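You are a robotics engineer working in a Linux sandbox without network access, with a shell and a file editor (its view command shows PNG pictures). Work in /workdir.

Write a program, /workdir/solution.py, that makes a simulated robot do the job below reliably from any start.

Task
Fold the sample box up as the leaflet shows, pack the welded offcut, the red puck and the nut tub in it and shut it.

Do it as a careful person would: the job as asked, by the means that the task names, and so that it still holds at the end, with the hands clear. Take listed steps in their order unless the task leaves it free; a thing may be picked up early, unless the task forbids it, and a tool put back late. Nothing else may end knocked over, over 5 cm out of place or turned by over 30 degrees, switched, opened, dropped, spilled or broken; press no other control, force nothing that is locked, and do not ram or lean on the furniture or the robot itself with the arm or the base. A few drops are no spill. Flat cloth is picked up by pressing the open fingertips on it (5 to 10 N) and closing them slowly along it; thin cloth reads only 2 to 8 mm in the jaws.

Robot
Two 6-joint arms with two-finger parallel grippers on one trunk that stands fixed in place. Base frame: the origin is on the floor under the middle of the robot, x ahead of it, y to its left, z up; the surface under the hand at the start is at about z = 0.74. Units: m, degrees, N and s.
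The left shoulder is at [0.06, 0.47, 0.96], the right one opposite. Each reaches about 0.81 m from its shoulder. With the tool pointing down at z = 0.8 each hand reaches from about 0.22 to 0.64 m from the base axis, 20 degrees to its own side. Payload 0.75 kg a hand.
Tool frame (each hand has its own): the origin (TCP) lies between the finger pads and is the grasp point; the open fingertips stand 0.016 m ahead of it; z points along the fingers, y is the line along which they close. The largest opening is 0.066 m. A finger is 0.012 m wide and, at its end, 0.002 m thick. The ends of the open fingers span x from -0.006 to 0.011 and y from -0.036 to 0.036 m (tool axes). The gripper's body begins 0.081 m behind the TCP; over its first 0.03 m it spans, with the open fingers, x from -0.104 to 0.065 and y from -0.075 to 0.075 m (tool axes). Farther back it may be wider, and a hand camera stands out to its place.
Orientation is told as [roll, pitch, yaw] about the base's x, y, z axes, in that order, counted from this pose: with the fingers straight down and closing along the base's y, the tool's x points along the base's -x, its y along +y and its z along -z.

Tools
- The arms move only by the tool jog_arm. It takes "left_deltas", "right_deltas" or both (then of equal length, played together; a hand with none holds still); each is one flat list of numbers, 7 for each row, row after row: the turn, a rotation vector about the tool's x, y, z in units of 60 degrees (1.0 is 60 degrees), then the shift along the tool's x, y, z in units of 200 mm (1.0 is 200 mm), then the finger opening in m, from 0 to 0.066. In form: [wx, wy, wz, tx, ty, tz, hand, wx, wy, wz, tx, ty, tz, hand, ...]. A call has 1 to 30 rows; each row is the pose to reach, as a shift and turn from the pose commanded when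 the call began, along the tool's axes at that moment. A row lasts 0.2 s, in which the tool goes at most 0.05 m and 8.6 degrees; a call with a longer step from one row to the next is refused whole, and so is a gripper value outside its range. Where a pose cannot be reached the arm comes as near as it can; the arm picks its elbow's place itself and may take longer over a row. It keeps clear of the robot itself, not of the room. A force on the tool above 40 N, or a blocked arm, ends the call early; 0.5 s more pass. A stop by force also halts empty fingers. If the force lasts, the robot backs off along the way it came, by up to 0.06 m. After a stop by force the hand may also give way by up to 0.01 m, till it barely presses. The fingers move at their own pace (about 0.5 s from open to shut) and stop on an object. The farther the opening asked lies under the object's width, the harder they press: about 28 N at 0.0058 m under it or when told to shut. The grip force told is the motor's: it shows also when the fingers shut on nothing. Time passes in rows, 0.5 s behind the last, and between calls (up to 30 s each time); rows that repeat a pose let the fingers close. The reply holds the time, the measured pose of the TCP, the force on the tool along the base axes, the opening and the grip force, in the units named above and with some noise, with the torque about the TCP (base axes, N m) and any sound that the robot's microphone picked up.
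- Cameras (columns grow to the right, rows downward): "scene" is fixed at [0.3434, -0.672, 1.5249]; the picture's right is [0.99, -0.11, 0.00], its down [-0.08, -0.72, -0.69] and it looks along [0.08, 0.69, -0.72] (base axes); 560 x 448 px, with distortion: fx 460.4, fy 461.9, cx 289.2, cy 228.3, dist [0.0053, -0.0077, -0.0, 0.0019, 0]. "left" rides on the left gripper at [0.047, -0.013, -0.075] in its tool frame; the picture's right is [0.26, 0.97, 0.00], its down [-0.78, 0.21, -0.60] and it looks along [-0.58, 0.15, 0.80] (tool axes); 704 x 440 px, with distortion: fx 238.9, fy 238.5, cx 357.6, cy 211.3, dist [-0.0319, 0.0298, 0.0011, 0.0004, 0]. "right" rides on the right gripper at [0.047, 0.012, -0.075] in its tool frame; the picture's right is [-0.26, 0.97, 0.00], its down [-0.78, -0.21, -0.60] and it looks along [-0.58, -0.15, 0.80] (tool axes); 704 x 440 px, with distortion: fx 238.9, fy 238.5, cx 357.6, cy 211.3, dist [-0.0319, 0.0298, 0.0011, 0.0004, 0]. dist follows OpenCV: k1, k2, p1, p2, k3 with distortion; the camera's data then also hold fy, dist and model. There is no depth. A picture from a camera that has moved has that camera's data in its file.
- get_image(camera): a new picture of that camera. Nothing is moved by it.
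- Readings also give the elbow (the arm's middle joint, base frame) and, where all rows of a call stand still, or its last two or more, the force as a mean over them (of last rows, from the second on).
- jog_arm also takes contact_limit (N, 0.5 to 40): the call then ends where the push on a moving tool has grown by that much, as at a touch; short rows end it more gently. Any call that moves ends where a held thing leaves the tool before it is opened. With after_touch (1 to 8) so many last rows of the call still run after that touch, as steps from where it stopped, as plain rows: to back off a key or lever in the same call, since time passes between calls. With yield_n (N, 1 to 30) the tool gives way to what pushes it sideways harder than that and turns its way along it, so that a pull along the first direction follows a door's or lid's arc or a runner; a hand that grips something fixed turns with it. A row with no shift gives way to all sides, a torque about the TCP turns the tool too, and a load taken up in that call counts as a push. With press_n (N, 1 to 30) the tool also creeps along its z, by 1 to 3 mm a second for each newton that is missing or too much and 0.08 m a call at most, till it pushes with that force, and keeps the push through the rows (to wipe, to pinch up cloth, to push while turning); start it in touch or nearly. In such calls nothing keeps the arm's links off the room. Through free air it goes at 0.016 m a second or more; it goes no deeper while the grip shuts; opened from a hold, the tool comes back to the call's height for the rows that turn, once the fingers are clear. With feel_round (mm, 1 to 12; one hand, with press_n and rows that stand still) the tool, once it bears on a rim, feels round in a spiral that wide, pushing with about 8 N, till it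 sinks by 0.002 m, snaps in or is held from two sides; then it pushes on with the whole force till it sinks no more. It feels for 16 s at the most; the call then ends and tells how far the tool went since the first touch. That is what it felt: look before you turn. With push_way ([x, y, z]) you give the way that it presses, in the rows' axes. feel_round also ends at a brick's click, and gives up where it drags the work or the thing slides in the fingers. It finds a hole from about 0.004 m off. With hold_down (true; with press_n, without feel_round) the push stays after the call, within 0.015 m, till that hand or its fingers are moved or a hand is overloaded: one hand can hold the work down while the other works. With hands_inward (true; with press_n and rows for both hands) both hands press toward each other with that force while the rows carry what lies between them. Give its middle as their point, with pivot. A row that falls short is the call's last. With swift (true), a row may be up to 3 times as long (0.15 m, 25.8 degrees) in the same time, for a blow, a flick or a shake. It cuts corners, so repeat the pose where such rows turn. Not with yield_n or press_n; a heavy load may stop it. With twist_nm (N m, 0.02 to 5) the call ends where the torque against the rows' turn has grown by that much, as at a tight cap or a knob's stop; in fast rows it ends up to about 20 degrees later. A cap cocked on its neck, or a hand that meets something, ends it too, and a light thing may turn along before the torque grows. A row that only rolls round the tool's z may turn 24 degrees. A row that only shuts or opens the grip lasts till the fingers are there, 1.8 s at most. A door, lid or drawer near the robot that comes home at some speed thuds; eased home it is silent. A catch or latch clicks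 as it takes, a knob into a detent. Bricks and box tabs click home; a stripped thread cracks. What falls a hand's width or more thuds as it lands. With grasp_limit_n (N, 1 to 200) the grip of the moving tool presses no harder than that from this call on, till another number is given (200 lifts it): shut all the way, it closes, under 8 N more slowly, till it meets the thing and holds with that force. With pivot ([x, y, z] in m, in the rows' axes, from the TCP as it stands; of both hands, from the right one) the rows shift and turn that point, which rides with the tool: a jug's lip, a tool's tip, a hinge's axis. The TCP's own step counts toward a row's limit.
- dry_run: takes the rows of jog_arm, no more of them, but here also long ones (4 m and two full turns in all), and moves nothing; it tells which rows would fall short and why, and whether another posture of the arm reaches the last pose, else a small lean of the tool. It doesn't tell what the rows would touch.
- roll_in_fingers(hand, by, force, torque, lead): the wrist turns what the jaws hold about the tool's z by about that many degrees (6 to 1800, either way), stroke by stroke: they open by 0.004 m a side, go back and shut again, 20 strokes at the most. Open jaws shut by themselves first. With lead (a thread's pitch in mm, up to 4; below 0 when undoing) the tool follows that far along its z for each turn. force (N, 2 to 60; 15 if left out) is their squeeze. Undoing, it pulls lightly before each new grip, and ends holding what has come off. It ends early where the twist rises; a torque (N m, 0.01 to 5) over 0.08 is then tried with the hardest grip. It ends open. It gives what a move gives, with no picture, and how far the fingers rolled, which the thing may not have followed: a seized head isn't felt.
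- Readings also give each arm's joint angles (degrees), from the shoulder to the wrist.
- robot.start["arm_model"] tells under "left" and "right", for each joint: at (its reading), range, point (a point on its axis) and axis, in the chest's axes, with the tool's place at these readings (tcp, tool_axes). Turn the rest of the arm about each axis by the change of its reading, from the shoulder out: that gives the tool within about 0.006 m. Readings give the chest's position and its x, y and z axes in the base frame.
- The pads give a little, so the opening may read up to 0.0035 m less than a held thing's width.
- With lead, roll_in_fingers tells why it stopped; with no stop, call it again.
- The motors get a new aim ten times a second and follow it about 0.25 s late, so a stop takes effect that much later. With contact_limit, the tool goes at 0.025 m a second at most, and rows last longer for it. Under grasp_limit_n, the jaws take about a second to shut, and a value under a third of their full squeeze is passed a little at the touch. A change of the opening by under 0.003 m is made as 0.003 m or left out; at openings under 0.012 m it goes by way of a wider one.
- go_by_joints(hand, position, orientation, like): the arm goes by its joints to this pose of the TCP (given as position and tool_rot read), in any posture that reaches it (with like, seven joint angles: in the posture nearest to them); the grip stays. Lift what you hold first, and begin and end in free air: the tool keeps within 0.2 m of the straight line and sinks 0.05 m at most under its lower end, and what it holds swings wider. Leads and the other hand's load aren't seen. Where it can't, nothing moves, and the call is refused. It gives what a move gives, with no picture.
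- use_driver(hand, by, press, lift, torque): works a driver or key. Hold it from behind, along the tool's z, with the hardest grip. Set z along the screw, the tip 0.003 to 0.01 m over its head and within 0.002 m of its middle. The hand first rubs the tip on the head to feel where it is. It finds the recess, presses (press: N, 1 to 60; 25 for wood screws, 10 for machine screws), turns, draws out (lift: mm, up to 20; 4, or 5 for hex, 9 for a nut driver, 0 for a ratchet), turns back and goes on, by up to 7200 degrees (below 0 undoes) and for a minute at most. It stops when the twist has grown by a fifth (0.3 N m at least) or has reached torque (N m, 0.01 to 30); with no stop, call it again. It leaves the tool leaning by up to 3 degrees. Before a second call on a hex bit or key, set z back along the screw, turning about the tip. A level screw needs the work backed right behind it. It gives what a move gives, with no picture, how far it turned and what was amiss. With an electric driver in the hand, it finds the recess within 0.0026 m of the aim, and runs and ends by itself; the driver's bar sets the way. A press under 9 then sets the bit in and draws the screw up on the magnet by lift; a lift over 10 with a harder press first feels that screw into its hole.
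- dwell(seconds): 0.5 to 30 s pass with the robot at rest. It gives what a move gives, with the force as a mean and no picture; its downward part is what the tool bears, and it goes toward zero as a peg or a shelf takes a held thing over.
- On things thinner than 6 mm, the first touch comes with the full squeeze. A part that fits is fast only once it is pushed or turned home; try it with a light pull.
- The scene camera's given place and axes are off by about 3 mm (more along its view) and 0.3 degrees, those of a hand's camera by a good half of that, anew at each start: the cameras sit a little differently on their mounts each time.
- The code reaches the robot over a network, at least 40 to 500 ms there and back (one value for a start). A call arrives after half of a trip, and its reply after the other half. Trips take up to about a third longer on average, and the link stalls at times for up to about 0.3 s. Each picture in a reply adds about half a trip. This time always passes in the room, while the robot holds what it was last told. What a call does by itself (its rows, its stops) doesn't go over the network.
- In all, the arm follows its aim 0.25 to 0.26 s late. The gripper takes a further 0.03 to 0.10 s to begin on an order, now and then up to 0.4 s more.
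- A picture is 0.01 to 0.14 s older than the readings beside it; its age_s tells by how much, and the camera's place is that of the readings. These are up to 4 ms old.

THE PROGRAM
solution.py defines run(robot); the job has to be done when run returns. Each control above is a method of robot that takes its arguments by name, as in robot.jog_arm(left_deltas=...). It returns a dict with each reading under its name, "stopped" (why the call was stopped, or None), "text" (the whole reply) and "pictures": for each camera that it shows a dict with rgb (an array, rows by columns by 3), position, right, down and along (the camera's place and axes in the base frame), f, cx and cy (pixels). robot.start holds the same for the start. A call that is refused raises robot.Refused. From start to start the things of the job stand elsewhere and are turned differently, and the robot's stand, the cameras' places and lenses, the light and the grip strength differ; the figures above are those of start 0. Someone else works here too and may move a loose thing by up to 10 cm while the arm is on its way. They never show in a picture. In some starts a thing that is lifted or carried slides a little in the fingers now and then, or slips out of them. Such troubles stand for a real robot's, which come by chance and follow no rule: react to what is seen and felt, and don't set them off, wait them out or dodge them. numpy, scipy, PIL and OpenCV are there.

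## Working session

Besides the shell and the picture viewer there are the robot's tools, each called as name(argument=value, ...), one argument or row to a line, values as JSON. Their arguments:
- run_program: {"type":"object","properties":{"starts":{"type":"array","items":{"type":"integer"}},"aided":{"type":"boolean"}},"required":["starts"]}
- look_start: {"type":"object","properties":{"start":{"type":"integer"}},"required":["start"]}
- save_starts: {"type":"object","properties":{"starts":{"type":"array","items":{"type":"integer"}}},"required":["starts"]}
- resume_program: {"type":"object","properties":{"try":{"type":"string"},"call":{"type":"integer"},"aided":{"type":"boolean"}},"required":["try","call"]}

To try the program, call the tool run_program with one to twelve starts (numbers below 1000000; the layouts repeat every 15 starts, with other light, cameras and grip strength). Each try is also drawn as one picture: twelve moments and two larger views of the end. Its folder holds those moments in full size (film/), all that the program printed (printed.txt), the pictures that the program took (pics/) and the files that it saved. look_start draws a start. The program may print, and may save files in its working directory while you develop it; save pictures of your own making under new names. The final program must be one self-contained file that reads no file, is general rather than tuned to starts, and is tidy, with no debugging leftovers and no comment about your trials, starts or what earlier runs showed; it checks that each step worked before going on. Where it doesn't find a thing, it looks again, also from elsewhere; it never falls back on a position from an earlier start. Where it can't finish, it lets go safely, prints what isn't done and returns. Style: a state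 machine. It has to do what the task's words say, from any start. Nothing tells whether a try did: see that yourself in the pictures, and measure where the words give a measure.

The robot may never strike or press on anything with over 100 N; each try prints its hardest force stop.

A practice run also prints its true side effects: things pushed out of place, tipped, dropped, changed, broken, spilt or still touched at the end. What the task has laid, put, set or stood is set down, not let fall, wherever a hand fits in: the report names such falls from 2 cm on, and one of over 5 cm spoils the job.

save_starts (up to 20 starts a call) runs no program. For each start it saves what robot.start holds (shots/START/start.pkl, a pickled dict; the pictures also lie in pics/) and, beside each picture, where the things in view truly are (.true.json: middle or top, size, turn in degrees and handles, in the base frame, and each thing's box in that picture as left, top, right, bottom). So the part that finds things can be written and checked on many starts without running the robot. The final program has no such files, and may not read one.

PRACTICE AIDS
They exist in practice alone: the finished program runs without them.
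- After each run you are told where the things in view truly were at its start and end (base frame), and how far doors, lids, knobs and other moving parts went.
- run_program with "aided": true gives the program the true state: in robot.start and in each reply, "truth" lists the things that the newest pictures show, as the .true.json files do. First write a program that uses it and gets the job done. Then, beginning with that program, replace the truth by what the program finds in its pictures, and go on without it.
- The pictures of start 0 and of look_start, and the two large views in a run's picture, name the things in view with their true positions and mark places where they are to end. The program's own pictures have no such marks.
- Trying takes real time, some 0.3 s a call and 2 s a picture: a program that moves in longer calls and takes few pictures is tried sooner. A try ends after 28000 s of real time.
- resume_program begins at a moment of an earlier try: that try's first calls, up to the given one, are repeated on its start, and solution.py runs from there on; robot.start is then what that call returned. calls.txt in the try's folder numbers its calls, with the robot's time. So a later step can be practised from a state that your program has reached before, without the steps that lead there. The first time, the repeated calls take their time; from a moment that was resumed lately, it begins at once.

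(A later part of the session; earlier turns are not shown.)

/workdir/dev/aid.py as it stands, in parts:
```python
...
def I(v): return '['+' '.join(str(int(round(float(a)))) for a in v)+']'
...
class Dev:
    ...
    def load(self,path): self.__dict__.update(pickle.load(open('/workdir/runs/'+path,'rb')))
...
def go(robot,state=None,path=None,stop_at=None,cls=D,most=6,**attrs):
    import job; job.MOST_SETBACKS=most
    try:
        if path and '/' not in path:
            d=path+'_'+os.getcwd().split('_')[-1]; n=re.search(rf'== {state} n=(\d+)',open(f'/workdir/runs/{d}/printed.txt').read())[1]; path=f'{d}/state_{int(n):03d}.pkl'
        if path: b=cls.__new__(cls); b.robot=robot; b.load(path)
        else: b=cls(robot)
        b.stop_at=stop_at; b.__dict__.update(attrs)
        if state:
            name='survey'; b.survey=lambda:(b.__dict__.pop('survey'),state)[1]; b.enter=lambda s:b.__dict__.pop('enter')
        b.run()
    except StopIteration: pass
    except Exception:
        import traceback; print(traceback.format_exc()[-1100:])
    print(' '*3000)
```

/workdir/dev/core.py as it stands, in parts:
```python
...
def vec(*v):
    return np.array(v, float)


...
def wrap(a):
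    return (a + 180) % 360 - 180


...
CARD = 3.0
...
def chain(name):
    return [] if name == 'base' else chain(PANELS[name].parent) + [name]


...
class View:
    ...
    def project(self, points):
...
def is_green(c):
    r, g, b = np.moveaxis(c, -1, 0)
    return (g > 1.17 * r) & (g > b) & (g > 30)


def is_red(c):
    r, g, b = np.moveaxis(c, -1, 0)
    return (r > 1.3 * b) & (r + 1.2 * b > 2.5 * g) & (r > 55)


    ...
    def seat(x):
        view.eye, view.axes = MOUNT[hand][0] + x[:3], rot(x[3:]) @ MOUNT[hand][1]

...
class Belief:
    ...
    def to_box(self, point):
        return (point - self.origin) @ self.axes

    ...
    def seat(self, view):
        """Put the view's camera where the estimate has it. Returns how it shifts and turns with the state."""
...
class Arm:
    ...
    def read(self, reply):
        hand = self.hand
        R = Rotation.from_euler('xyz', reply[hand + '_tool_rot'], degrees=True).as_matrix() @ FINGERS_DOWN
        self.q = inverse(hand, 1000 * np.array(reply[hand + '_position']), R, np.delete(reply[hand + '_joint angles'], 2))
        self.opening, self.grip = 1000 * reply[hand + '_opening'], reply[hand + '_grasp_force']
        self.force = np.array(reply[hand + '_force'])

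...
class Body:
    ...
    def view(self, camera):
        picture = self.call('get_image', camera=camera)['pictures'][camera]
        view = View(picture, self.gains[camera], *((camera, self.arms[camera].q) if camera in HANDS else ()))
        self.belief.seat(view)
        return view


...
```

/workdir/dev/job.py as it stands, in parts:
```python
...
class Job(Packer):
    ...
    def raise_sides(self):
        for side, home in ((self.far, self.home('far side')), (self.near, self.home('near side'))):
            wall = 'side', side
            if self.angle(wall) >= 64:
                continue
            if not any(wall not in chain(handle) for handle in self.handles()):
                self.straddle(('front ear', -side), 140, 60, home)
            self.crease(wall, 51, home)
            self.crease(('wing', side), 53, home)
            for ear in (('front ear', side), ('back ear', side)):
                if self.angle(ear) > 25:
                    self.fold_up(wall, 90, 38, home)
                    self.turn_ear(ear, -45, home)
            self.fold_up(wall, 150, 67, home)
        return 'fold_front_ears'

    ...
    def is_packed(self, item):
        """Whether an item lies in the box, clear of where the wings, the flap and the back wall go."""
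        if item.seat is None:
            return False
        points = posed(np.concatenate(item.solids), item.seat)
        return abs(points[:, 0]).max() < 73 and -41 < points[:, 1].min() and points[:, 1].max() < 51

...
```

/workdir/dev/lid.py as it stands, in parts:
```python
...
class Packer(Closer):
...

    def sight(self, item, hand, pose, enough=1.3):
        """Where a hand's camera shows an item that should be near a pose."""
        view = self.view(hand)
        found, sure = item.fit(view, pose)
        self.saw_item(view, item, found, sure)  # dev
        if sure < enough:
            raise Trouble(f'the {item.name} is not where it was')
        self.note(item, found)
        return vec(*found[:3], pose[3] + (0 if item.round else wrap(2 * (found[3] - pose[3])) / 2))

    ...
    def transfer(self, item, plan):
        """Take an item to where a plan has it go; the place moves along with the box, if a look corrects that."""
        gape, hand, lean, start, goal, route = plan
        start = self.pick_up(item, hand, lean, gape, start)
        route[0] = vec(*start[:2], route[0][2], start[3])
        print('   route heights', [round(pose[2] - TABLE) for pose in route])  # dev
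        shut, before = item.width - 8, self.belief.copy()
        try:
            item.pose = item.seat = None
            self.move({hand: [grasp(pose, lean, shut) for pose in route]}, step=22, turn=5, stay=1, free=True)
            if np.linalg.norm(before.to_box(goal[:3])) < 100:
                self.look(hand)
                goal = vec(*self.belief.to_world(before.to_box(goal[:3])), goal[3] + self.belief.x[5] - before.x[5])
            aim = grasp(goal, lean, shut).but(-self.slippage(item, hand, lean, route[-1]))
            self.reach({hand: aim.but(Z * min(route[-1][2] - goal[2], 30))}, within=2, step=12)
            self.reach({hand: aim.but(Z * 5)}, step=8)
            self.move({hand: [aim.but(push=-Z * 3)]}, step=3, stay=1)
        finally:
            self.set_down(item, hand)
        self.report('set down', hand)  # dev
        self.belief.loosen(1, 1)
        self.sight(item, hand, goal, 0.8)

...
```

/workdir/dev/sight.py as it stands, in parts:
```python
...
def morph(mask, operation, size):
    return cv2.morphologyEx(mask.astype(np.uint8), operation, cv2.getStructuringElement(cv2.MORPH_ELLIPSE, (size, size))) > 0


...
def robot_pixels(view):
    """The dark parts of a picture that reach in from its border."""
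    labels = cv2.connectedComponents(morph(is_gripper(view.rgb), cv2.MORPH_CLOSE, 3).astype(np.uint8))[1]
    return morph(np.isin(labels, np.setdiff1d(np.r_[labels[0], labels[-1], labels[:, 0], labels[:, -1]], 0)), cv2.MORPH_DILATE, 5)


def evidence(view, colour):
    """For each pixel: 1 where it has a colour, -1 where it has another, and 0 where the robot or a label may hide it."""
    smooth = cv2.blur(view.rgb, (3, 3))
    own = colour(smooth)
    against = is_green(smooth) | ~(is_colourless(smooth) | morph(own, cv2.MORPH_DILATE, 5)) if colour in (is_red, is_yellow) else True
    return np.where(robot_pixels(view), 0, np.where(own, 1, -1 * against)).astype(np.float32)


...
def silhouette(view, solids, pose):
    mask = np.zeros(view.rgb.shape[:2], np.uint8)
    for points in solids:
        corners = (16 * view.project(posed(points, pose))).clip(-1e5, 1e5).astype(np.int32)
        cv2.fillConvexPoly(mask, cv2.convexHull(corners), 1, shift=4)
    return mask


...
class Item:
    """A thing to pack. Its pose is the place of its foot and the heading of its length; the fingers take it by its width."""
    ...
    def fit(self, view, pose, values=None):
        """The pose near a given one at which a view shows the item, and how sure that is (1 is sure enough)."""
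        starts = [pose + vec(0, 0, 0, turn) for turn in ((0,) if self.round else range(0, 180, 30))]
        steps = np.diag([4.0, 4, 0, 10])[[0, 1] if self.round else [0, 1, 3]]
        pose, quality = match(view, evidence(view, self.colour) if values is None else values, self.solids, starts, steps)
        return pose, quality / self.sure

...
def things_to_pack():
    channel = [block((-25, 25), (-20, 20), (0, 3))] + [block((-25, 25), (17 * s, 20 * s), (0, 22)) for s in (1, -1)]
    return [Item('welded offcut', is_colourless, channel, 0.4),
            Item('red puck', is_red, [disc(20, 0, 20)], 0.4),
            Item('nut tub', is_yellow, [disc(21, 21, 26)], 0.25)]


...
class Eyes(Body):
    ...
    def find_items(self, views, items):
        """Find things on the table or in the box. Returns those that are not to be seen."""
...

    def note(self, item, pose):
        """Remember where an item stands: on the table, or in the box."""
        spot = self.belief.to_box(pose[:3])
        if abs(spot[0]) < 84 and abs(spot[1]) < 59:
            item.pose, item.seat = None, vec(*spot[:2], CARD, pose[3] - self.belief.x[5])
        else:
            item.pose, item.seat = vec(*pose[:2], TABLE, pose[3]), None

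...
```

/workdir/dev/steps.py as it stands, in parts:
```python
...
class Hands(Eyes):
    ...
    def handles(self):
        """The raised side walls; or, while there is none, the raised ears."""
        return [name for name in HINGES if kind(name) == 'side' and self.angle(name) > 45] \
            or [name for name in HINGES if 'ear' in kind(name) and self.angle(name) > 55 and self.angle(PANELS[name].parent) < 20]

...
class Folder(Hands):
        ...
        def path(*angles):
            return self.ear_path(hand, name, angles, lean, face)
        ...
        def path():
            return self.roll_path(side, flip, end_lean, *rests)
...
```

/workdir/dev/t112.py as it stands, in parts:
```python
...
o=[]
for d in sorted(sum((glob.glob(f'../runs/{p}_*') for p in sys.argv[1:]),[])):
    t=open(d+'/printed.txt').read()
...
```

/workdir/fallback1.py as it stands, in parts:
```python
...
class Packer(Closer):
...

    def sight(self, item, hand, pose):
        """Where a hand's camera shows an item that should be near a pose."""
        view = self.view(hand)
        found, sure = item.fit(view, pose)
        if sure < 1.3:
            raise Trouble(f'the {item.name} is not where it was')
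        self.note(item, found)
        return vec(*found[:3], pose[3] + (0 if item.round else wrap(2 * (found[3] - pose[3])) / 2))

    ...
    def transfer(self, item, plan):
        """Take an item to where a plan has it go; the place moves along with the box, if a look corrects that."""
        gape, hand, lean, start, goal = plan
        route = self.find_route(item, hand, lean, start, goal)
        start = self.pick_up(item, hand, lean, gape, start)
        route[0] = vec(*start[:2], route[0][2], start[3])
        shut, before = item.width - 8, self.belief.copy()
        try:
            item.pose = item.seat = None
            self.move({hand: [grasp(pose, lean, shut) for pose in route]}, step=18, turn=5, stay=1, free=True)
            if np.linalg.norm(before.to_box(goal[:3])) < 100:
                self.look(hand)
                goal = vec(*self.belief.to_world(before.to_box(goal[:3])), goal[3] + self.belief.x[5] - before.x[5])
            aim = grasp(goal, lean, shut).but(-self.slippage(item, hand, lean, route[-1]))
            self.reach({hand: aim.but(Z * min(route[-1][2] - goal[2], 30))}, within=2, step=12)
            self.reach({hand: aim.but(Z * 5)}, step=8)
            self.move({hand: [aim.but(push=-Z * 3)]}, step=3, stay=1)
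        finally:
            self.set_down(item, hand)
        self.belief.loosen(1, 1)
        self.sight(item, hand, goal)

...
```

View /workdir/v/a.png

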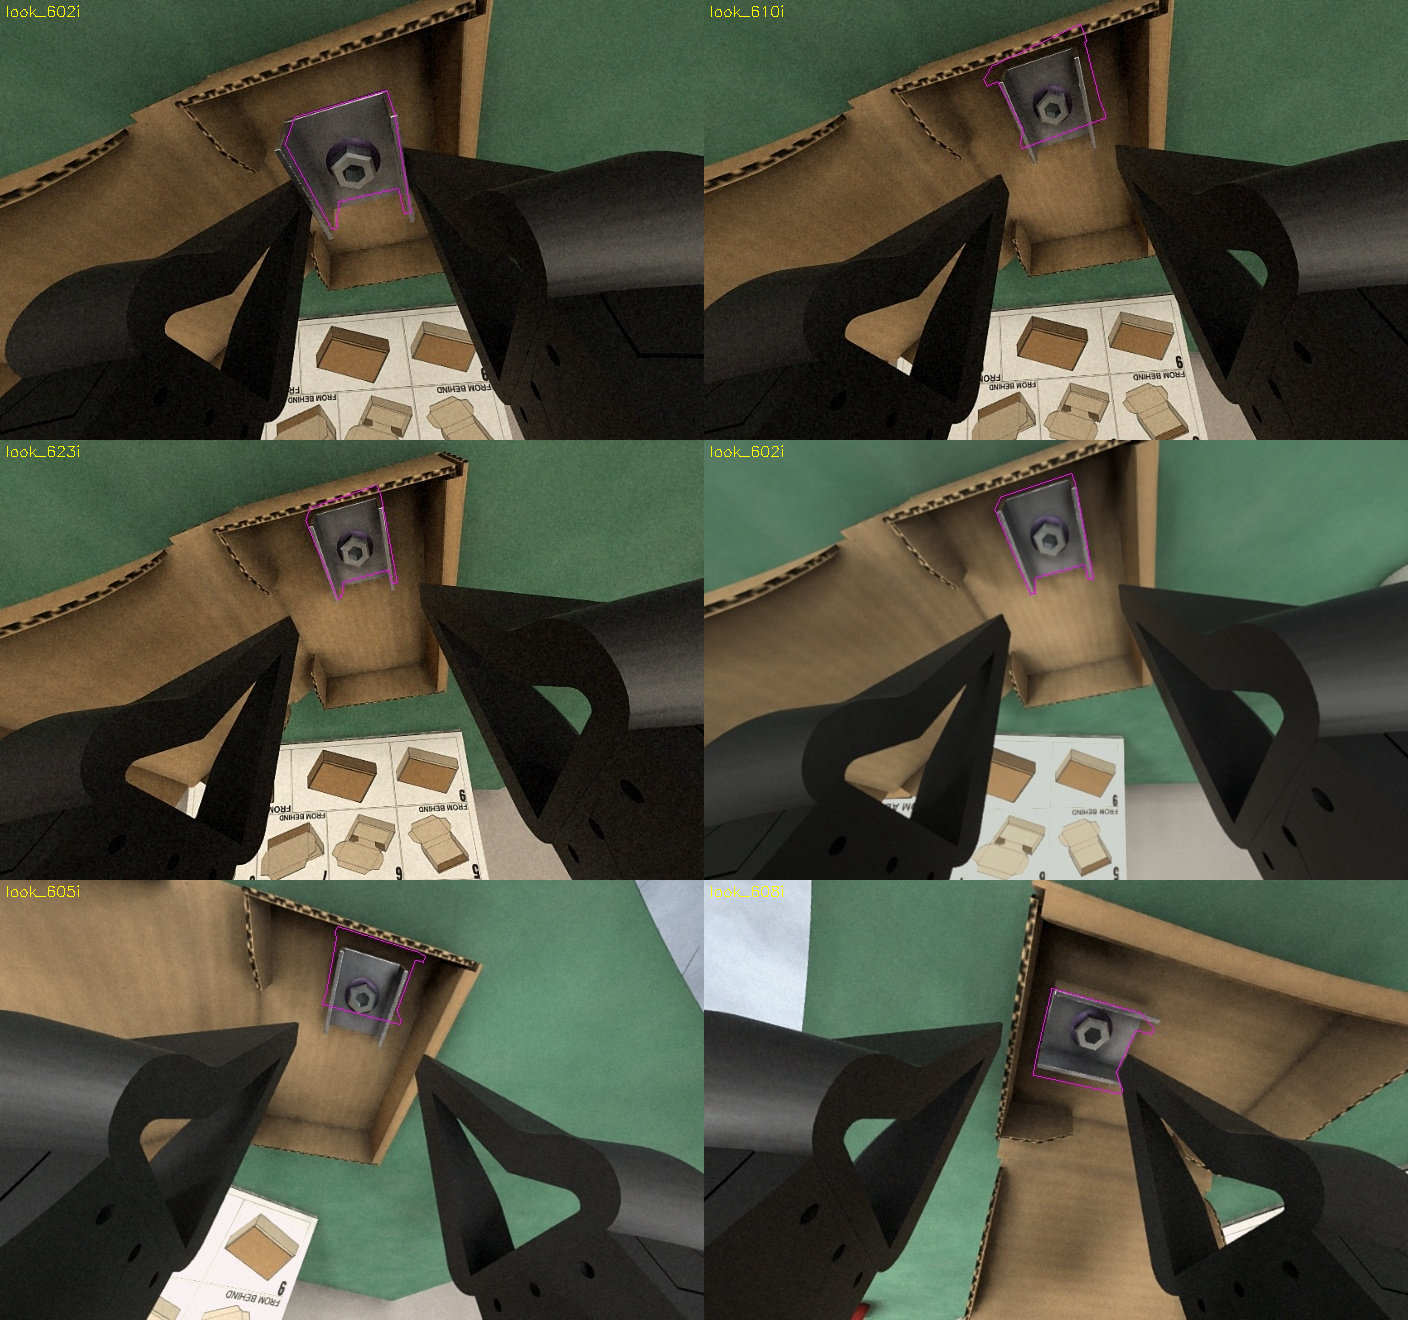

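```bash
cd /workdir/dev; sed -n '/^def is_green/,/^# -----/p' core.py | grep -v "^$" | head -50; cat > t113.py <<'E'
from job import *
import pickle,sys
ims=[]
for f in sys.argv[1:]:
    D=pickle.load(open('../runs/'+f+'.pkl','rb')); v=D['views'][0]; v.rgb=v.rgb.astype(np.float32); it=things_to_pack()[0]
    e=evidence(v,it.colour); c=v.project(D['pose'][None,:3]+[0,0,10])[0].astype(int); x0,y0=max(c[0]-100,0),max(c[1]-85,0)
    a=v.rgb.astype(np.uint8)[...,::-1]; b=np.repeat(((e+1)*127).astype(np.uint8)[...,None],3,2)
    ims.append(np.vstack([cv2.resize(i[y0:y0+170,x0:x0+200],(300,255)) for i in (a,b)]))
    t=D['truth']['welded offcut']; p=vec(*(1000*np.array(t['centre'])-[0,0,11]),t['yaw']); m=silhouette(v,it.solids,p)>0
    s=cv2.blur(v.rgb,(3,3)); print(f,'in',np.percentile(s[morph(m,cv2.MORPH_ERODE,7)],[5,25,50,75],axis=0).round().astype(int).tolist(),'out',np.percentile(s[morph(m,cv2.MORPH_DILATE,31)&~morph(m,cv2.MORPH_DILATE,9)],[5,25,50],axis=0).round().astype(int).tolist())
cv2.imwrite('../v/a.png',np.hstack(ims))
E
python3 t113.py 093_start122/item_602 093_start122/item_610 093_start128/item_602 093_start128/item_605 093_start128/item_608
```

```text
def is_green(c):
    r, g, b = np.moveaxis(c, -1, 0)
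    return (g > 1.17 * r) & (g > b) & (g > 30)
def is_red(c):
    r, g, b = np.moveaxis(c, -1, 0)
    return (r > 1.3 * b) & (r + 1.2 * b > 2.5 * g) & (r > 55)
def is_yellow(c):
    r, g, b = np.moveaxis(c, -1, 0)
    return (b < 0.53 * g) & (r > 0.9 * g) & (r < 1.7 * g - 0.9 * b) & (g > 70)
def is_colourless(c):
    return ~(is_green(c) | is_card(c) | is_red(c) | is_yellow(c))
def is_gripper(c):
    return is_dark(c) & is_colourless(c)
def white_balance(picture):
    """The gains for red, green and blue that give the table its usual colour in a camera's pictures."""
    c = cv2.blur(np.asarray(picture['rgb'], np.float32), (5, 5))
    table = c[(c[..., 1] > 1.08 * c[..., 0]) & (c[..., 1] > c[..., 2]) & (c[..., 1] > 40)]
    return np.clip(vec(87.5, 125, 99.5) / np.median(table, 0), 0.7, 1.5) if len(table) > 10000 else np.ones(3)
def finger_lines(opening):
    """Points, directions and outward sides of the edges that the hand's camera sees of its fingers."""
    rows = []
    for s in (1, -1):
        gap = opening / 2
        rows += [(x, s * gap, 16.5, *X, *Z) for x in np.linspace(0, 7, 8)]
        rows += [(-1.35 - 0.359 * d, s * (gap + 0.098 * d), 16.56 - d, 0.359, -0.098 * s, 1, *-X) for d in np.linspace(3, 42, 14)]
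        rows += [(8.23 + 0.213 * d, s * (gap + 2.76 + 0.395 * d), 16.56 - d, 0.213, 0.395 * s, -1, *X) for d in np.linspace(3, 25, 12)]
    rows = np.array(rows)
    return rows[:, :3], rows[:, 3:6], rows[:, 6:]
def calibrate_mount(hand, picture, opening):
    """Where the camera sits on the hand, told by the outline of the open fingers."""
    view = View(picture, white_balance(picture))
    points, along, outward = finger_lines(opening)
    def seat(x):
        view.eye, view.axes = MOUNT[hand][0] + x[:3], rot(x[3:]) @ MOUNT[hand][1]
    x = np.zeros(6)
    for reach, scale in ((11, 3), (4, 1), (2, 0.3)):
        seat(x)
        pixels, normals = view.normals(points, along, outward)
        steps = view.find_steps(pixels, normals, np.full(len(points), reach),
                                lambda a, b: (a.max(-1) < 80) & (b.max(-1) > a.max(-1) + 25))
        seen = np.isfinite(steps)
        def misfit(x):
            seat(x)
            return np.r_[(((view.project(points) - pixels) * normals).sum(1) - steps)[seen], 0.2 * x[:3], 3 * x[3:]]
        x = least_squares(misfit, x, loss='soft_l1', f_scale=scale).x
    seat(x)
    return view.eye, view.axes
# ---------------------------------------------------------------- what is known of the box and the arms
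093_start122/item_602 in [[34, 30, 31], [54, 50, 46], [69, 64, 57], [81, 73, 66]] out [[15, 13, 10], [60, 44, 26], [80, 60, 36]]
093_start122/item_610 in [[33, 29, 26], [51, 47, 43], [66, 61, 56], [78, 72, 66]] out [[29, 19, 9], [54, 40, 22], [77, 58, 35]]
093_start128/item_602 in [[45, 44, 45], [66, 65, 64], [82, 81, 79], [99, 97, 93]] out [[41, 33, 24], [59, 48, 34], [88, 74, 54]]
093_start128/item_605 in [[40, 38, 40], [69, 67, 67], [87, 86, 86], [101, 99, 98]] out [[38, 30, 20], [58, 48, 34], [95, 78, 55]]
093_start128/item_608 in [[37, 36, 38], [56, 56, 56], [78, 76, 71], [100, 93, 89]] out [[31, 24, 16], [36, 34, 28], [68, 56, 39]]
```

View /workdir/v/a.png

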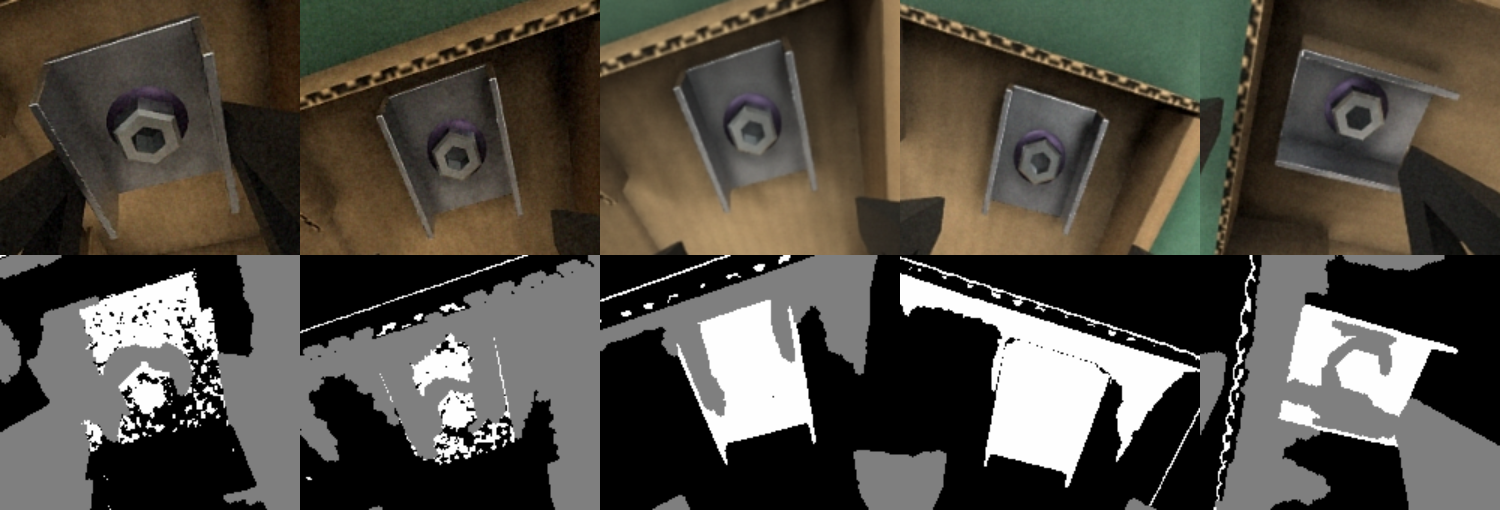

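```bash
cd /workdir/dev; grep -n -A3 "^def is_card\|^def is_dark" core.py; grep -n "is_colourless" core.py sight.py steps.py lid.py job.py | cut -c1-120; cat > t114.py <<'E'
from job import *
import sight,pickle,glob,sys,os
def steel(k):
    def f(c):
        r,g,b=np.moveaxis(c,-1,0); return (b>k*r)&~is_green(c)&~is_red(c)
    return f
def ev(view,k,brown):
    s=cv2.blur(view.rgb,(3,3)); own=steel(k)(s); rb=robot_pixels(view)
    if brown: rb&=~((s[...,0]>1.45*s[...,2])&(s[...,0]>brown))
    return np.where(rb,0,np.where(own,1,-1)).astype(np.float32)
it=things_to_pack()[0]; rows=[]
for f in sorted(sum((glob.glob(f'../runs/{p}_*/item_*.pkl') for p in sys.argv[1:]),[])):
    D=pickle.load(open(f,'rb'))
    if D['item']!=it.name or D['held'] is not None: continue
    v=D['views'][0]; v.rgb=v.rgb.astype(np.float32); t=D['truth'][it.name]; p=vec(*(1000*np.array(t['centre'])-[0,0,11]),t['yaw'])
    inbox=p[2]>741.5; r=[inbox]
    for val in (evidence(v,it.colour),ev(v,0.72,0),ev(v,0.72,30),ev(v,0.66,30),ev(v,0.78,30)):
        q,s=it.fit(v,p+[3,-2,0,8],val); r+=[np.linalg.norm((q-p)[:2]),abs(wrap(2*(q[3]-p[3]))/2),s]
    rows.append(r)
    if max(r[7],r[8]/2)>4.5 or r[9]<1.3: print(f[8:],np.round(r[1:],1))
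rows=np.array(rows,float)
for b in (0,1):
    R=rows[rows[:,0]==b]; print('inbox',b,len(R))
    for k in range(5): e,a,s=R[:,1+3*k:4+3*k].T; print('  ',k,'err',np.percentile(e,[50,90,100]).round(1),'ang',np.percentile(a,[50,90,100]).round(1),'sure',np.percentile(s,[0,10,50]).round(1))
E
time python3 t114.py 085 086 093
```

```text
300:def is_dark(c):
301-    return c.max(-1) < 62
302-
303-
304:def is_card(c):
305-    r, g, b = np.moveaxis(c, -1, 0)
306-    return (r > 1.05 * g) & (r < 1.5 * g) & (b < 0.9 * g) & (b > 0.45 * g) & (r > 55)
307-
core.py:324:def is_colourless(c):
core.py:329:    return is_dark(c) & is_colourless(c)
core.py:540:        hidden = is_colourless(within) | (within.max(-1) < 45) | is_gripper(view.colours(pixels + 2.5 * norm
sight.py:27:    against = is_green(smooth) | ~(is_colourless(smooth) | morph(own, cv2.MORPH_DILATE, 5)) if colour in (is
sight.py:132:    return [Item('welded offcut', is_colourless, channel, 0.4),
sight.py:146:            white |= is_colourless(colours) & (colours.min(-1) > 110)
085_start102/item_583.pkl [8.1 0.5 2.3 8.1 0.5 2.3 8.1 0.5 2.3 8.1 0.5 2.3 8.1 0.5 2.3]
085_start102/item_585.pkl [9.  0.5 2.3 9.  0.5 2.3 9.  0.5 2.3 9.  0.5 2.3 9.  0.5 2.3]
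085_start102/item_598.pkl [8.3 0.8 2.1 7.2 0.8 2.3 7.2 0.8 2.3 7.4 0.8 2.4 7.4 0.8 2.2]
085_start103/item_570.pkl [5.  0.8 2.4 5.  0.8 2.4 5.  0.8 2.4 5.  0.8 2.4 5.  0.8 2.4]
085_start106/item_571.pkl [2.7 0.5 0.8 2.  0.5 1.1 2.  0.5 1.1 2.  0.5 1.1 2.1 0.5 1. ]
085_start107/item_603.pkl [2.1 0.8 1.2 2.1 0.8 1.3 2.2 0.5 1.3 2.2 0.8 1.3 2.2 0.5 1.2]
086_start105/item_618.pkl [2.2 0.8 1.1 2.  0.8 1.2 2.  0.8 1.2 2.1 0.8 1.3 2.  0.5 1.1]
086_start108/item_567.pkl [5.  0.5 2.4 5.  0.5 2.4 5.  0.5 2.4 5.  0.5 2.4 5.  0.5 2.4]
086_start108/item_569.pkl [5.1 0.5 2.3 5.1 0.5 2.3 5.1 0.5 2.3 5.1 0.5 2.3 5.1 0.5 2.3]
086_start108/item_582.pkl [4.7 0.5 2.2 5.3 0.5 2.3 5.  0.5 2.3 5.3 0.5 2.3 5.  0.5 2.2]
086_start116/item_012.pkl [4.6 0.8 2.3 4.6 0.8 2.3 4.6 0.8 2.3 4.6 0.8 2.3 4.6 0.8 2.3]
086_start116/item_025.pkl [6.  0.5 2.3 6.  0.5 2.3 6.  0.5 2.3 6.  0.5 2.3 6.  0.5 2.3]
086_start117/item_590.pkl [8.5 0.5 2.2 8.5 0.5 2.2 8.5 0.5 2.2 8.5 0.5 2.2 8.5 0.5 2.2]
086_start117/item_592.pkl [8.5 0.5 2.2 8.5 0.5 2.2 8.5 0.5 2.2 8.5 0.5 2.2 8.5 0.5 2.2]
086_start117/item_606.pkl [7.2 0.8 2.2 7.8 0.8 2.3 7.2 0.5 2.3 7.6 0.8 2.4 7.2 0.8 2.3]
093_start122/item_610.pkl [10.1 85.8  0.1  1.8  0.5  0.9  1.6  0.5  0.8  1.5  0.8  0.9  2.2  0.5
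  0.6]
093_start122/item_623.pkl [4.5 0.5 0.4 2.5 0.8 1.2 2.7 0.5 1.1 2.2 0.5 1.2 2.7 0.5 1. ]
093_start122/item_636.pkl [3.6 0.5 0.3 1.6 0.8 1.1 2.1 0.5 1.  1.8 0.5 1.1 2.5 2.  0.8]
093_start122/item_649.pkl [3.2 0.5 0.3 2.  0.8 1.1 2.2 0.8 1.  2.2 0.5 1.1 2.2 0.8 0.8]
093_start122/item_662.pkl [ 8.4 89.5  0.1  1.6  0.8  0.9  1.8  0.5  0.7  1.8  0.5  0.8  1.8  0.5
  0.6]
093_start122/item_676.pkl [3.6 0.5 0.9 4.5 0.8 0.9 2.2 0.8 0.9 2.2 0.5 0.9 2.1 0.8 0.8]
093_start122/item_690.pkl [2.5 0.5 1.1 2.2 0.8 1.2 1.8 0.8 1.1 1.8 0.8 1.2 2.1 0.8 1.1]
093_start128/item_608.pkl [11.3 88.2  1.   4.5  3.   1.   3.6  4.2  1.   3.4  3.   1.  10.3 87.
  1. ]
inbox 0 112
   0 err [2.2 4.2 9. ] ang [0.5 0.8 2. ] sure [1.9 2.2 2.3]
   1 err [2.2 4.2 9. ] ang [0.5 0.8 2. ] sure [1.9 2.2 2.3]
   2 err [2.2 4.2 9. ] ang [0.5 0.8 2. ] sure [1.9 2.2 2.3]
   3 err [2.2 4.2 9. ] ang [0.5 0.8 2. ] sure [1.9 2.2 2.3]
   4 err [2.2 4.2 9. ] ang [0.5 0.8 2. ] sure [1.8 2.2 2.3]
inbox 1 67
   0 err [ 3.   9.1 17.1] ang [ 0.8  2.4 89.5] sure [0.1 0.9 1.8]
   1 err [2.2 3.9 7.8] ang [0.5 0.8 3. ] sure [0.9 1.2 2.3]
   2 err [2.1 3.6 7.2] ang [0.5 0.8 4.2] sure [0.7 1.1 2.3]
   3 err [2.2 3.6 7.6] ang [0.5 0.8 3. ] sure [0.8 1.2 2.3]
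   4 err [ 2.2  3.8 10.3] ang [ 0.5  0.8 87. ] sure [0.6 1.  2.2]
real	1m36.013s
user	1m31.136s
sys	0m1.209s
```

```bash
cd /workdir/dev; python3 - <<'E'
s=open('core.py').read()
s=s.replace('''def is_colourless(c):''','''def is_steel(c):
    return (c[..., 2] > 0.72 * c[..., 0]) & ~is_green(c) & ~is_red(c)


def is_colourless(c):''')
open('core.py','w').write(s)
s=open('sight.py').read()
s=s.replace("Item('welded offcut', is_colourless, channel, 0.4)","Item('welded offcut', is_steel, channel, 0.4)")
s=s.replace('''        spot = self.belief.to_box(pose[:3])
        if abs(spot[0]) < 84 and abs(spot[1]) < 59:
            item.pose, item.seat = None, vec(*spot[:2], CARD, pose[3] - self.belief.x[5])''','''        if self.is_inside(pose):
            item.pose, item.seat = None, vec(*self.belief.to_box(pose[:3])[:2], CARD, pose[3] - self.belief.x[5])''')
s=s.replace('''    def note(self, item, pose):''','''    def is_inside(self, pose):
        return (abs(self.belief.to_box(pose[:3])[:2]) < (84, 59)).all()

    def note(self, item, pose):''')
open('sight.py','w').write(s)
s=open('lid.py').read()
s=s.replace('''    def sight(self, item, hand, pose, enough=1.3):
        """Where a hand's camera shows an item that should be near a pose."""''','''    def sight(self, item, hand, pose):
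        """Where a hand's camera shows an item that should be near a pose. In the shade of the box it shows less clearly."""''')
s=s.replace("if sure < enough:","if sure < (0.7 if self.is_inside(found) else 1.2):")
s=s.replace("self.sight(item, hand, goal, 0.8)","self.sight(item, hand, goal)")
s=s.replace("if np.linalg.norm(before.to_box(goal[:3])) < 100:","if self.is_inside(goal):")
open('lid.py','w').write(s)
s=open('job.py').read()
s=s.replace('''        """Whether an item lies in the box, clear of where the wings, the flap and the back wall go."""''','''        """Whether an item lies in the box, clear of where the wings, the flap and the back wall go. Setbacks make it less strict."""''')
s=s.replace('''        return abs(points[:, 0]).max() < 73 and -41 < points[:, 1].min() and points[:, 1].max() < 51''','''        return (abs(points[:, :2] - (0, 3.5)) < vec(77, 50) + self.setbacks).all()''')
s=s.replace('''            if not any(wall not in chain(handle) for handle in self.handles()):''','''            if not {('front ear', -side), ('side', -side)} & set(self.handles()):''')
open('job.py','w').write(s)
E
sed -n '/    def handles/,/    def gaping/p' steps.py; cat mock.py; cat > t115.py <<'E'
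from aid import *
import glob
for d in sorted(sum((glob.glob(f'../runs/{p}_*') for p in sys.argv[1:]),[])):
    t=open(d+'/printed.txt').read(); n=int(re.search(r'== clear_table n=(\d+)',t)[1])
    if not os.path.exists(f'{d}/look_{n:03d}.pkl'): continue
    b=D.__new__(D); b.load(f'{d[8:]}/state_{n:03d}.pkl'); views=pickle.load(open(f'{d}/look_{n:03d}.pkl','rb'))['views']
    for v in views: v.rgb=v.rgb.astype(np.float32); b.belief.seat(v)
    old=b.items[0].pose; b.items=things_to_pack(); miss=b.find_items(views,b.items); t=b.T['welded offcut']; p=b.items[0].pose
    print(d[8:].replace('_start','/'),[m.name for m in miss] or '',*[I([*(q[:2]-1000*np.array(t['centre'][:2])),wrap(2*(q[3]-t['yaw']))/2]) for q in (old,p) if q is not None],end='; ')
E
python3 t115.py 085 086 093
```

```text
    def handles(self):
        """The raised side walls; or, while there is none, the raised ears."""
        return [name for name in HINGES if kind(name) == 'side' and self.angle(name) > 45] \
            or [name for name in HINGES if 'ear' in kind(name) and self.angle(name) > 55 and self.angle(PANELS[name].parent) < 20]

    def pinch_aims(self, name, upright=False):
        """The ways in which a hand can take a raised wall, ear or wing by its faces, each with its cost."""
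        across = self.belief.axes @ outward(name)
        spots = [spot + X * name[1] * 4 for spot in crease_spots(name)] if 'ear' in kind(name) else crease_spots(name)
        rolls = (0,) if upright or self.angle('front') > 70 else (0, 12, 24)
        for spot, lean, roll, flip in itertools.product(spots, range(-50, 51, 10), rolls, (1, -1)):
            point = self.belief.to_world(spot + Z * 6 + outward(name) * 4 * sin(roll))
            yield 0.25 * abs(lean) + 0.5 * roll, touch(point, tool_axes(across, lean, roll, flip), 0)

    def gaping(self, name, aim):
"""kinematic stand-in: no physics; the belief's expectations are taken as true"""
import sys,pickle,time,json; sys.path.insert(0,'/workdir/dev')
from aid import *
class R0:
    class Refused(Exception): pass
    def __init__(s,k): s.start=pickle.load(open(f'/workdir/shots/{k}/start.pkl','rb'))
class M(D):
    t=0; rows=0
    def call(self,control,**kw):
        self.n+=1
        if control=='jog_arm':
            self.now+=0.9+0.2*max(len(v)//7 for k,v in kw.items() if k.endswith('deltas'))
            for a in self.arms.values(): a.q=a.resting.copy(); a.opening=max(a.aimed_opening,1.8) if not 31<a.aimed_opening<35 else a.aimed_opening+7
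        return {'stopped':None}
    def vet(self,rows):
        P={h:self.aim(h) for h in HANDS}; g=min(gap_between_arms({**P,**r}) for r in rows)
        if g<5: print(f'!!gap{g:.0f}',end=' ')
        D.vet(self,rows)
    def view(self,c): self.now+=.3
    def absorb(self,views,name=None,guesses=()):
        if name:
            g=list(guesses); v={'front ear':-6 if g[0]<0 else 74,'back ear':-6 if g[0]<0 else 92}.get(kind(name)) if len(g) in (5,7) and g[1]-g[0]==14 else None
            self.belief.expect(name,v if v is not None else {'back':44,'lid':62}.get(name,max(g)-5),1)
    def seat_tabs(self,*a): self.clicks=2; D.seat_tabs(self,*a)
    def sight(self,item,hand,pose,*a): self.note(item,pose); return pose
    def find_box(self,views): self.belief.expect('back',87,1); self.belief.expect('lid',96,1); return True
    def slippage(self,*a): return np.zeros(3)
    def report(self,*a,**k): pass
    def show(self,*a,**k): pass
    def save(self,*a): pass
    def enter(self,state):
        if state=='recover': print('   FAIL'); raise StopIteration
        if self.loud: D.enter(self,state)
    def report_items(self): pass
    def tell(self,what,room,cost,plan):
        if self.loud: D.tell(self,what,room,cost,plan)
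        else:
            P=self.__dict__.setdefault('seen',[None]); at=I(self.belief.x[PLACE])
            if what!='move the box':
              if room<14: print(at,what.replace(' the ','_').replace(' ',''),f'{room:.0f}',end=';'); P[0]=at
            elif room<10: print(f' carry {room:.0f}',end=';')
    def find_everything(self):
        k=self.k; self.overview(*LOOKOUTS[0])
        self.belief.reset(PLACE,np.load('/workdir/dev/true_start_pose.npy')[k],[3,3,1])
        st=self.robot.start; V=[View(st['pictures'][c]) for c in ('scene',*HANDS)]
        self.table=Table(V); T={}
        for c in ('scene',*HANDS): T.update({t['name']:t for t in json.load(open(f'/workdir/shots/{k}/pics/000_{c}.true.json'))['things']})
        for it in self.items:
            t=T.get(it.name,dict(centre=[.4,.31],yaw=0)); it.pose=vec(*(1000*np.array(t['centre'][:2])),TABLE,t['yaw'])
        self.take_stock(); print(k,'edge',[round(400-self.table.margin((400,y))) for y in (-100,100)],'leaf',round(self.table.leaflet[:,0,0].min()),end=' ')
if __name__=='__main__':
    ks=[int(a) for a in sys.argv[1:]]
    for k in ks:
        M.k=k; M.loud=len(ks)==1; t=time.process_time(); b=M(R0(k))
        try: b.run()
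        except StopIteration: pass
        print(f'   t={b.now:.0f} n={b.n} cpu={time.process_time()-t:.0f}')
085/100  [3 -2 -1] [3 -2 0]; 085/101  [4 -1 2] [4 -1 2]; 085/102  [-4 -5 -5] [-7 -6 -4]; 085/103  [0 -2 -1] [0 -2 0]; 085/104  [6 3 3] [6 3 2]; 085/105  [3 -3 -1] [3 -3 -1]; 085/106  [3 1 3] [3 1 3]; 085/107  [4 -3 1] [4 -3 1]; 085/96  [4 2 0] [4 3 0]; 085/97  [2 1 -4] [3 0 -1]; 085/98  [1 -2 1] [1 -2 2]; 085/99  [1 -5 1] [1 -5 1]; 086/105  [3 -2 -1] [2 -2 -1]; 086/108  [2 -7 0] [2 -8 2]; 086/109  [1 -1 -3] [1 -1 -3]; 086/110  [1 -1 -2] [1 -1 -2]; 086/111  [2 0 0] [2 0 0]; 086/112  [4 -2 -1] [4 -2 -4]; 086/113  [3 -2 1] [3 -2 0]; 086/114  [1 0 4] [1 0 4]; 086/115  [3 -1 0] [1 0 -4]; 086/116  [-1 -2 1] [-1 -2 1]; 086/117  [-4 -2 -2] [-4 -2 -2]; 086/99  [1 -6 1] [2 -6 1]; 093/118  [1 -2 0] [-1 -1 0]; 093/119  [0 1 2] [0 1 2]; 093/120  [1 0 -1] [1 1 -1]; 093/121  [0 2 0] [0 2 0]; 093/122  [0 1 1] [0 1 1]; 093/123  [2 -2 -1] [2 -2 -1]; 093/124  [1 -3 4] [1 -4 4]; 093/125  [3 -3 2] [1 -1 2]; 093/126  [3 -2 0] [3 -2 0]; 093/127  [6 0 -4] [6 0 -4]; 093/128  [0 -3 1] [0 -4 1]; 093/129  [6 -5 1] [6 -5 1]; 
```

```bash
cd /workdir; ls; cat w.sh; ls dev | head -150; wc -l dev/core.py dev/sight.py dev/steps.py dev/lid.py dev/job.py; cat dev/mock.py
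```

```text
dev
f.sh
fallback1.py
fallback2.py
p.sh
pics
r.sh
runs
shots
solution.py
start0
v
w.sh
#!/bin/bash
# write a dev solution.py: ./w.sh "args of go after robot"
cat > /workdir/solution.py <<X
import sys; sys.path.insert(0,'/workdir/dev')
from aid import *
def run(robot): go(robot,$1)
X
__pycache__
aid.py
ba.py
ba2.py
ba_views.pkl
bot.py
build.py
cam.py
core.py
core_v3.py
core_v4.py
core_v5.py
dry.py
endpics.py
exp.py
fing.py
fing2.py
flat.py
head.py
job.py
job_v3.py
job_v4.py
job_v5.py
kin.py
lg.py
lg2.py
lib.py
lid.py
lid_v3.py
lid_v4.py
lid_v5.py
m1.py
m2.py
m3.py
m4.py
m5.py
m6.py
mock.py
mont.py
q1.py
q2.py
q3.py
q4.py
q5.py
q6.py
q7.py
roll.py
sight.py
sight_v3.py
sight_v4.py
sight_v5.py
steps.py
steps_old.py
steps_v2.py
steps_v3.py
steps_v4.py
steps_v5.py
t1.py
t103.py
t105.py
t110.py
t111.py
t112.py
t113.py
t114.py
t115.py
t2.py
t3.py
t4.py
tq.py
true_start_pose.npy
ts.py
v1.py
v2.py
v3.py
v4.py
v5.py
v6.py
v7.py
v8.py
why.py
   873 dev/core.py
   290 dev/sight.py
   674 dev/steps.py
   309 dev/lid.py
   270 dev/job.py
  2416 total
"""kinematic stand-in: no physics; the belief's expectations are taken as true"""
import sys,pickle,time,json; sys.path.insert(0,'/workdir/dev')
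from aid import *
class R0:
    class Refused(Exception): pass
    def __init__(s,k): s.start=pickle.load(open(f'/workdir/shots/{k}/start.pkl','rb'))
class M(D):
    t=0; rows=0
    def call(self,control,**kw):
        self.n+=1
        if control=='jog_arm':
            self.now+=0.9+0.2*max(len(v)//7 for k,v in kw.items() if k.endswith('deltas'))
            for a in self.arms.values(): a.q=a.resting.copy(); a.opening=max(a.aimed_opening,1.8) if not 31<a.aimed_opening<35 else a.aimed_opening+7
        return {'stopped':None}
    def vet(self,rows):
        P={h:self.aim(h) for h in HANDS}; g=min(gap_between_arms({**P,**r}) for r in rows)
        if g<5: print(f'!!gap{g:.0f}',end=' ')
        D.vet(self,rows)
    def view(self,c): self.now+=.3
    def absorb(self,views,name=None,guesses=()):
        if name:
            g=list(guesses); v={'front ear':-6 if g[0]<0 else 74,'back ear':-6 if g[0]<0 else 92}.get(kind(name)) if len(g) in (5,7) and g[1]-g[0]==14 else None
            self.belief.expect(name,v if v is not None else {'back':44,'lid':62}.get(name,max(g)-5),1)
    def seat_tabs(self,*a): self.clicks=2; D.seat_tabs(self,*a)
    def sight(self,item,hand,pose,*a): self.note(item,pose); return pose
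    def find_box(self,views): self.belief.expect('back',87,1); self.belief.expect('lid',96,1); return True
    def slippage(self,*a): return np.zeros(3)
    def report(self,*a,**k): pass
    def show(self,*a,**k): pass
    def save(self,*a): pass
    def enter(self,state):
        if state=='recover': print('   FAIL'); raise StopIteration
        if self.loud: D.enter(self,state)
    def report_items(self): pass
    def tell(self,what,room,cost,plan):
        if self.loud: D.tell(self,what,room,cost,plan)
        else:
            P=self.__dict__.setdefault('seen',[None]); at=I(self.belief.x[PLACE])
            if what!='move the box':
              if room<14: print(at,what.replace(' the ','_').replace(' ',''),f'{room:.0f}',end=';'); P[0]=at
            elif room<10: print(f' carry {room:.0f}',end=';')
    def find_everything(self):
        k=self.k; self.overview(*LOOKOUTS[0])
        self.belief.reset(PLACE,np.load('/workdir/dev/true_start_pose.npy')[k],[3,3,1])
        st=self.robot.start; V=[View(st['pictures'][c]) for c in ('scene',*HANDS)]
        self.table=Table(V); T={}
        for c in ('scene',*HANDS): T.update({t['name']:t for t in json.load(open(f'/workdir/shots/{k}/pics/000_{c}.true.json'))['things']})
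        for it in self.items:
            t=T.get(it.name,dict(centre=[.4,.31],yaw=0)); it.pose=vec(*(1000*np.array(t['centre'][:2])),TABLE,t['yaw'])
        self.take_stock(); print(k,'edge',[round(400-self.table.margin((400,y))) for y in (-100,100)],'leaf',round(self.table.leaflet[:,0,0].min()),end=' ')
if __name__=='__main__':
    ks=[int(a) for a in sys.argv[1:]]
    for k in ks:
        M.k=k; M.loud=len(ks)==1; t=time.process_time(); b=M(R0(k))
        try: b.run()
        except StopIteration: pass
        print(f'   t={b.now:.0f} n={b.n} cpu={time.process_time()-t:.0f}')
```

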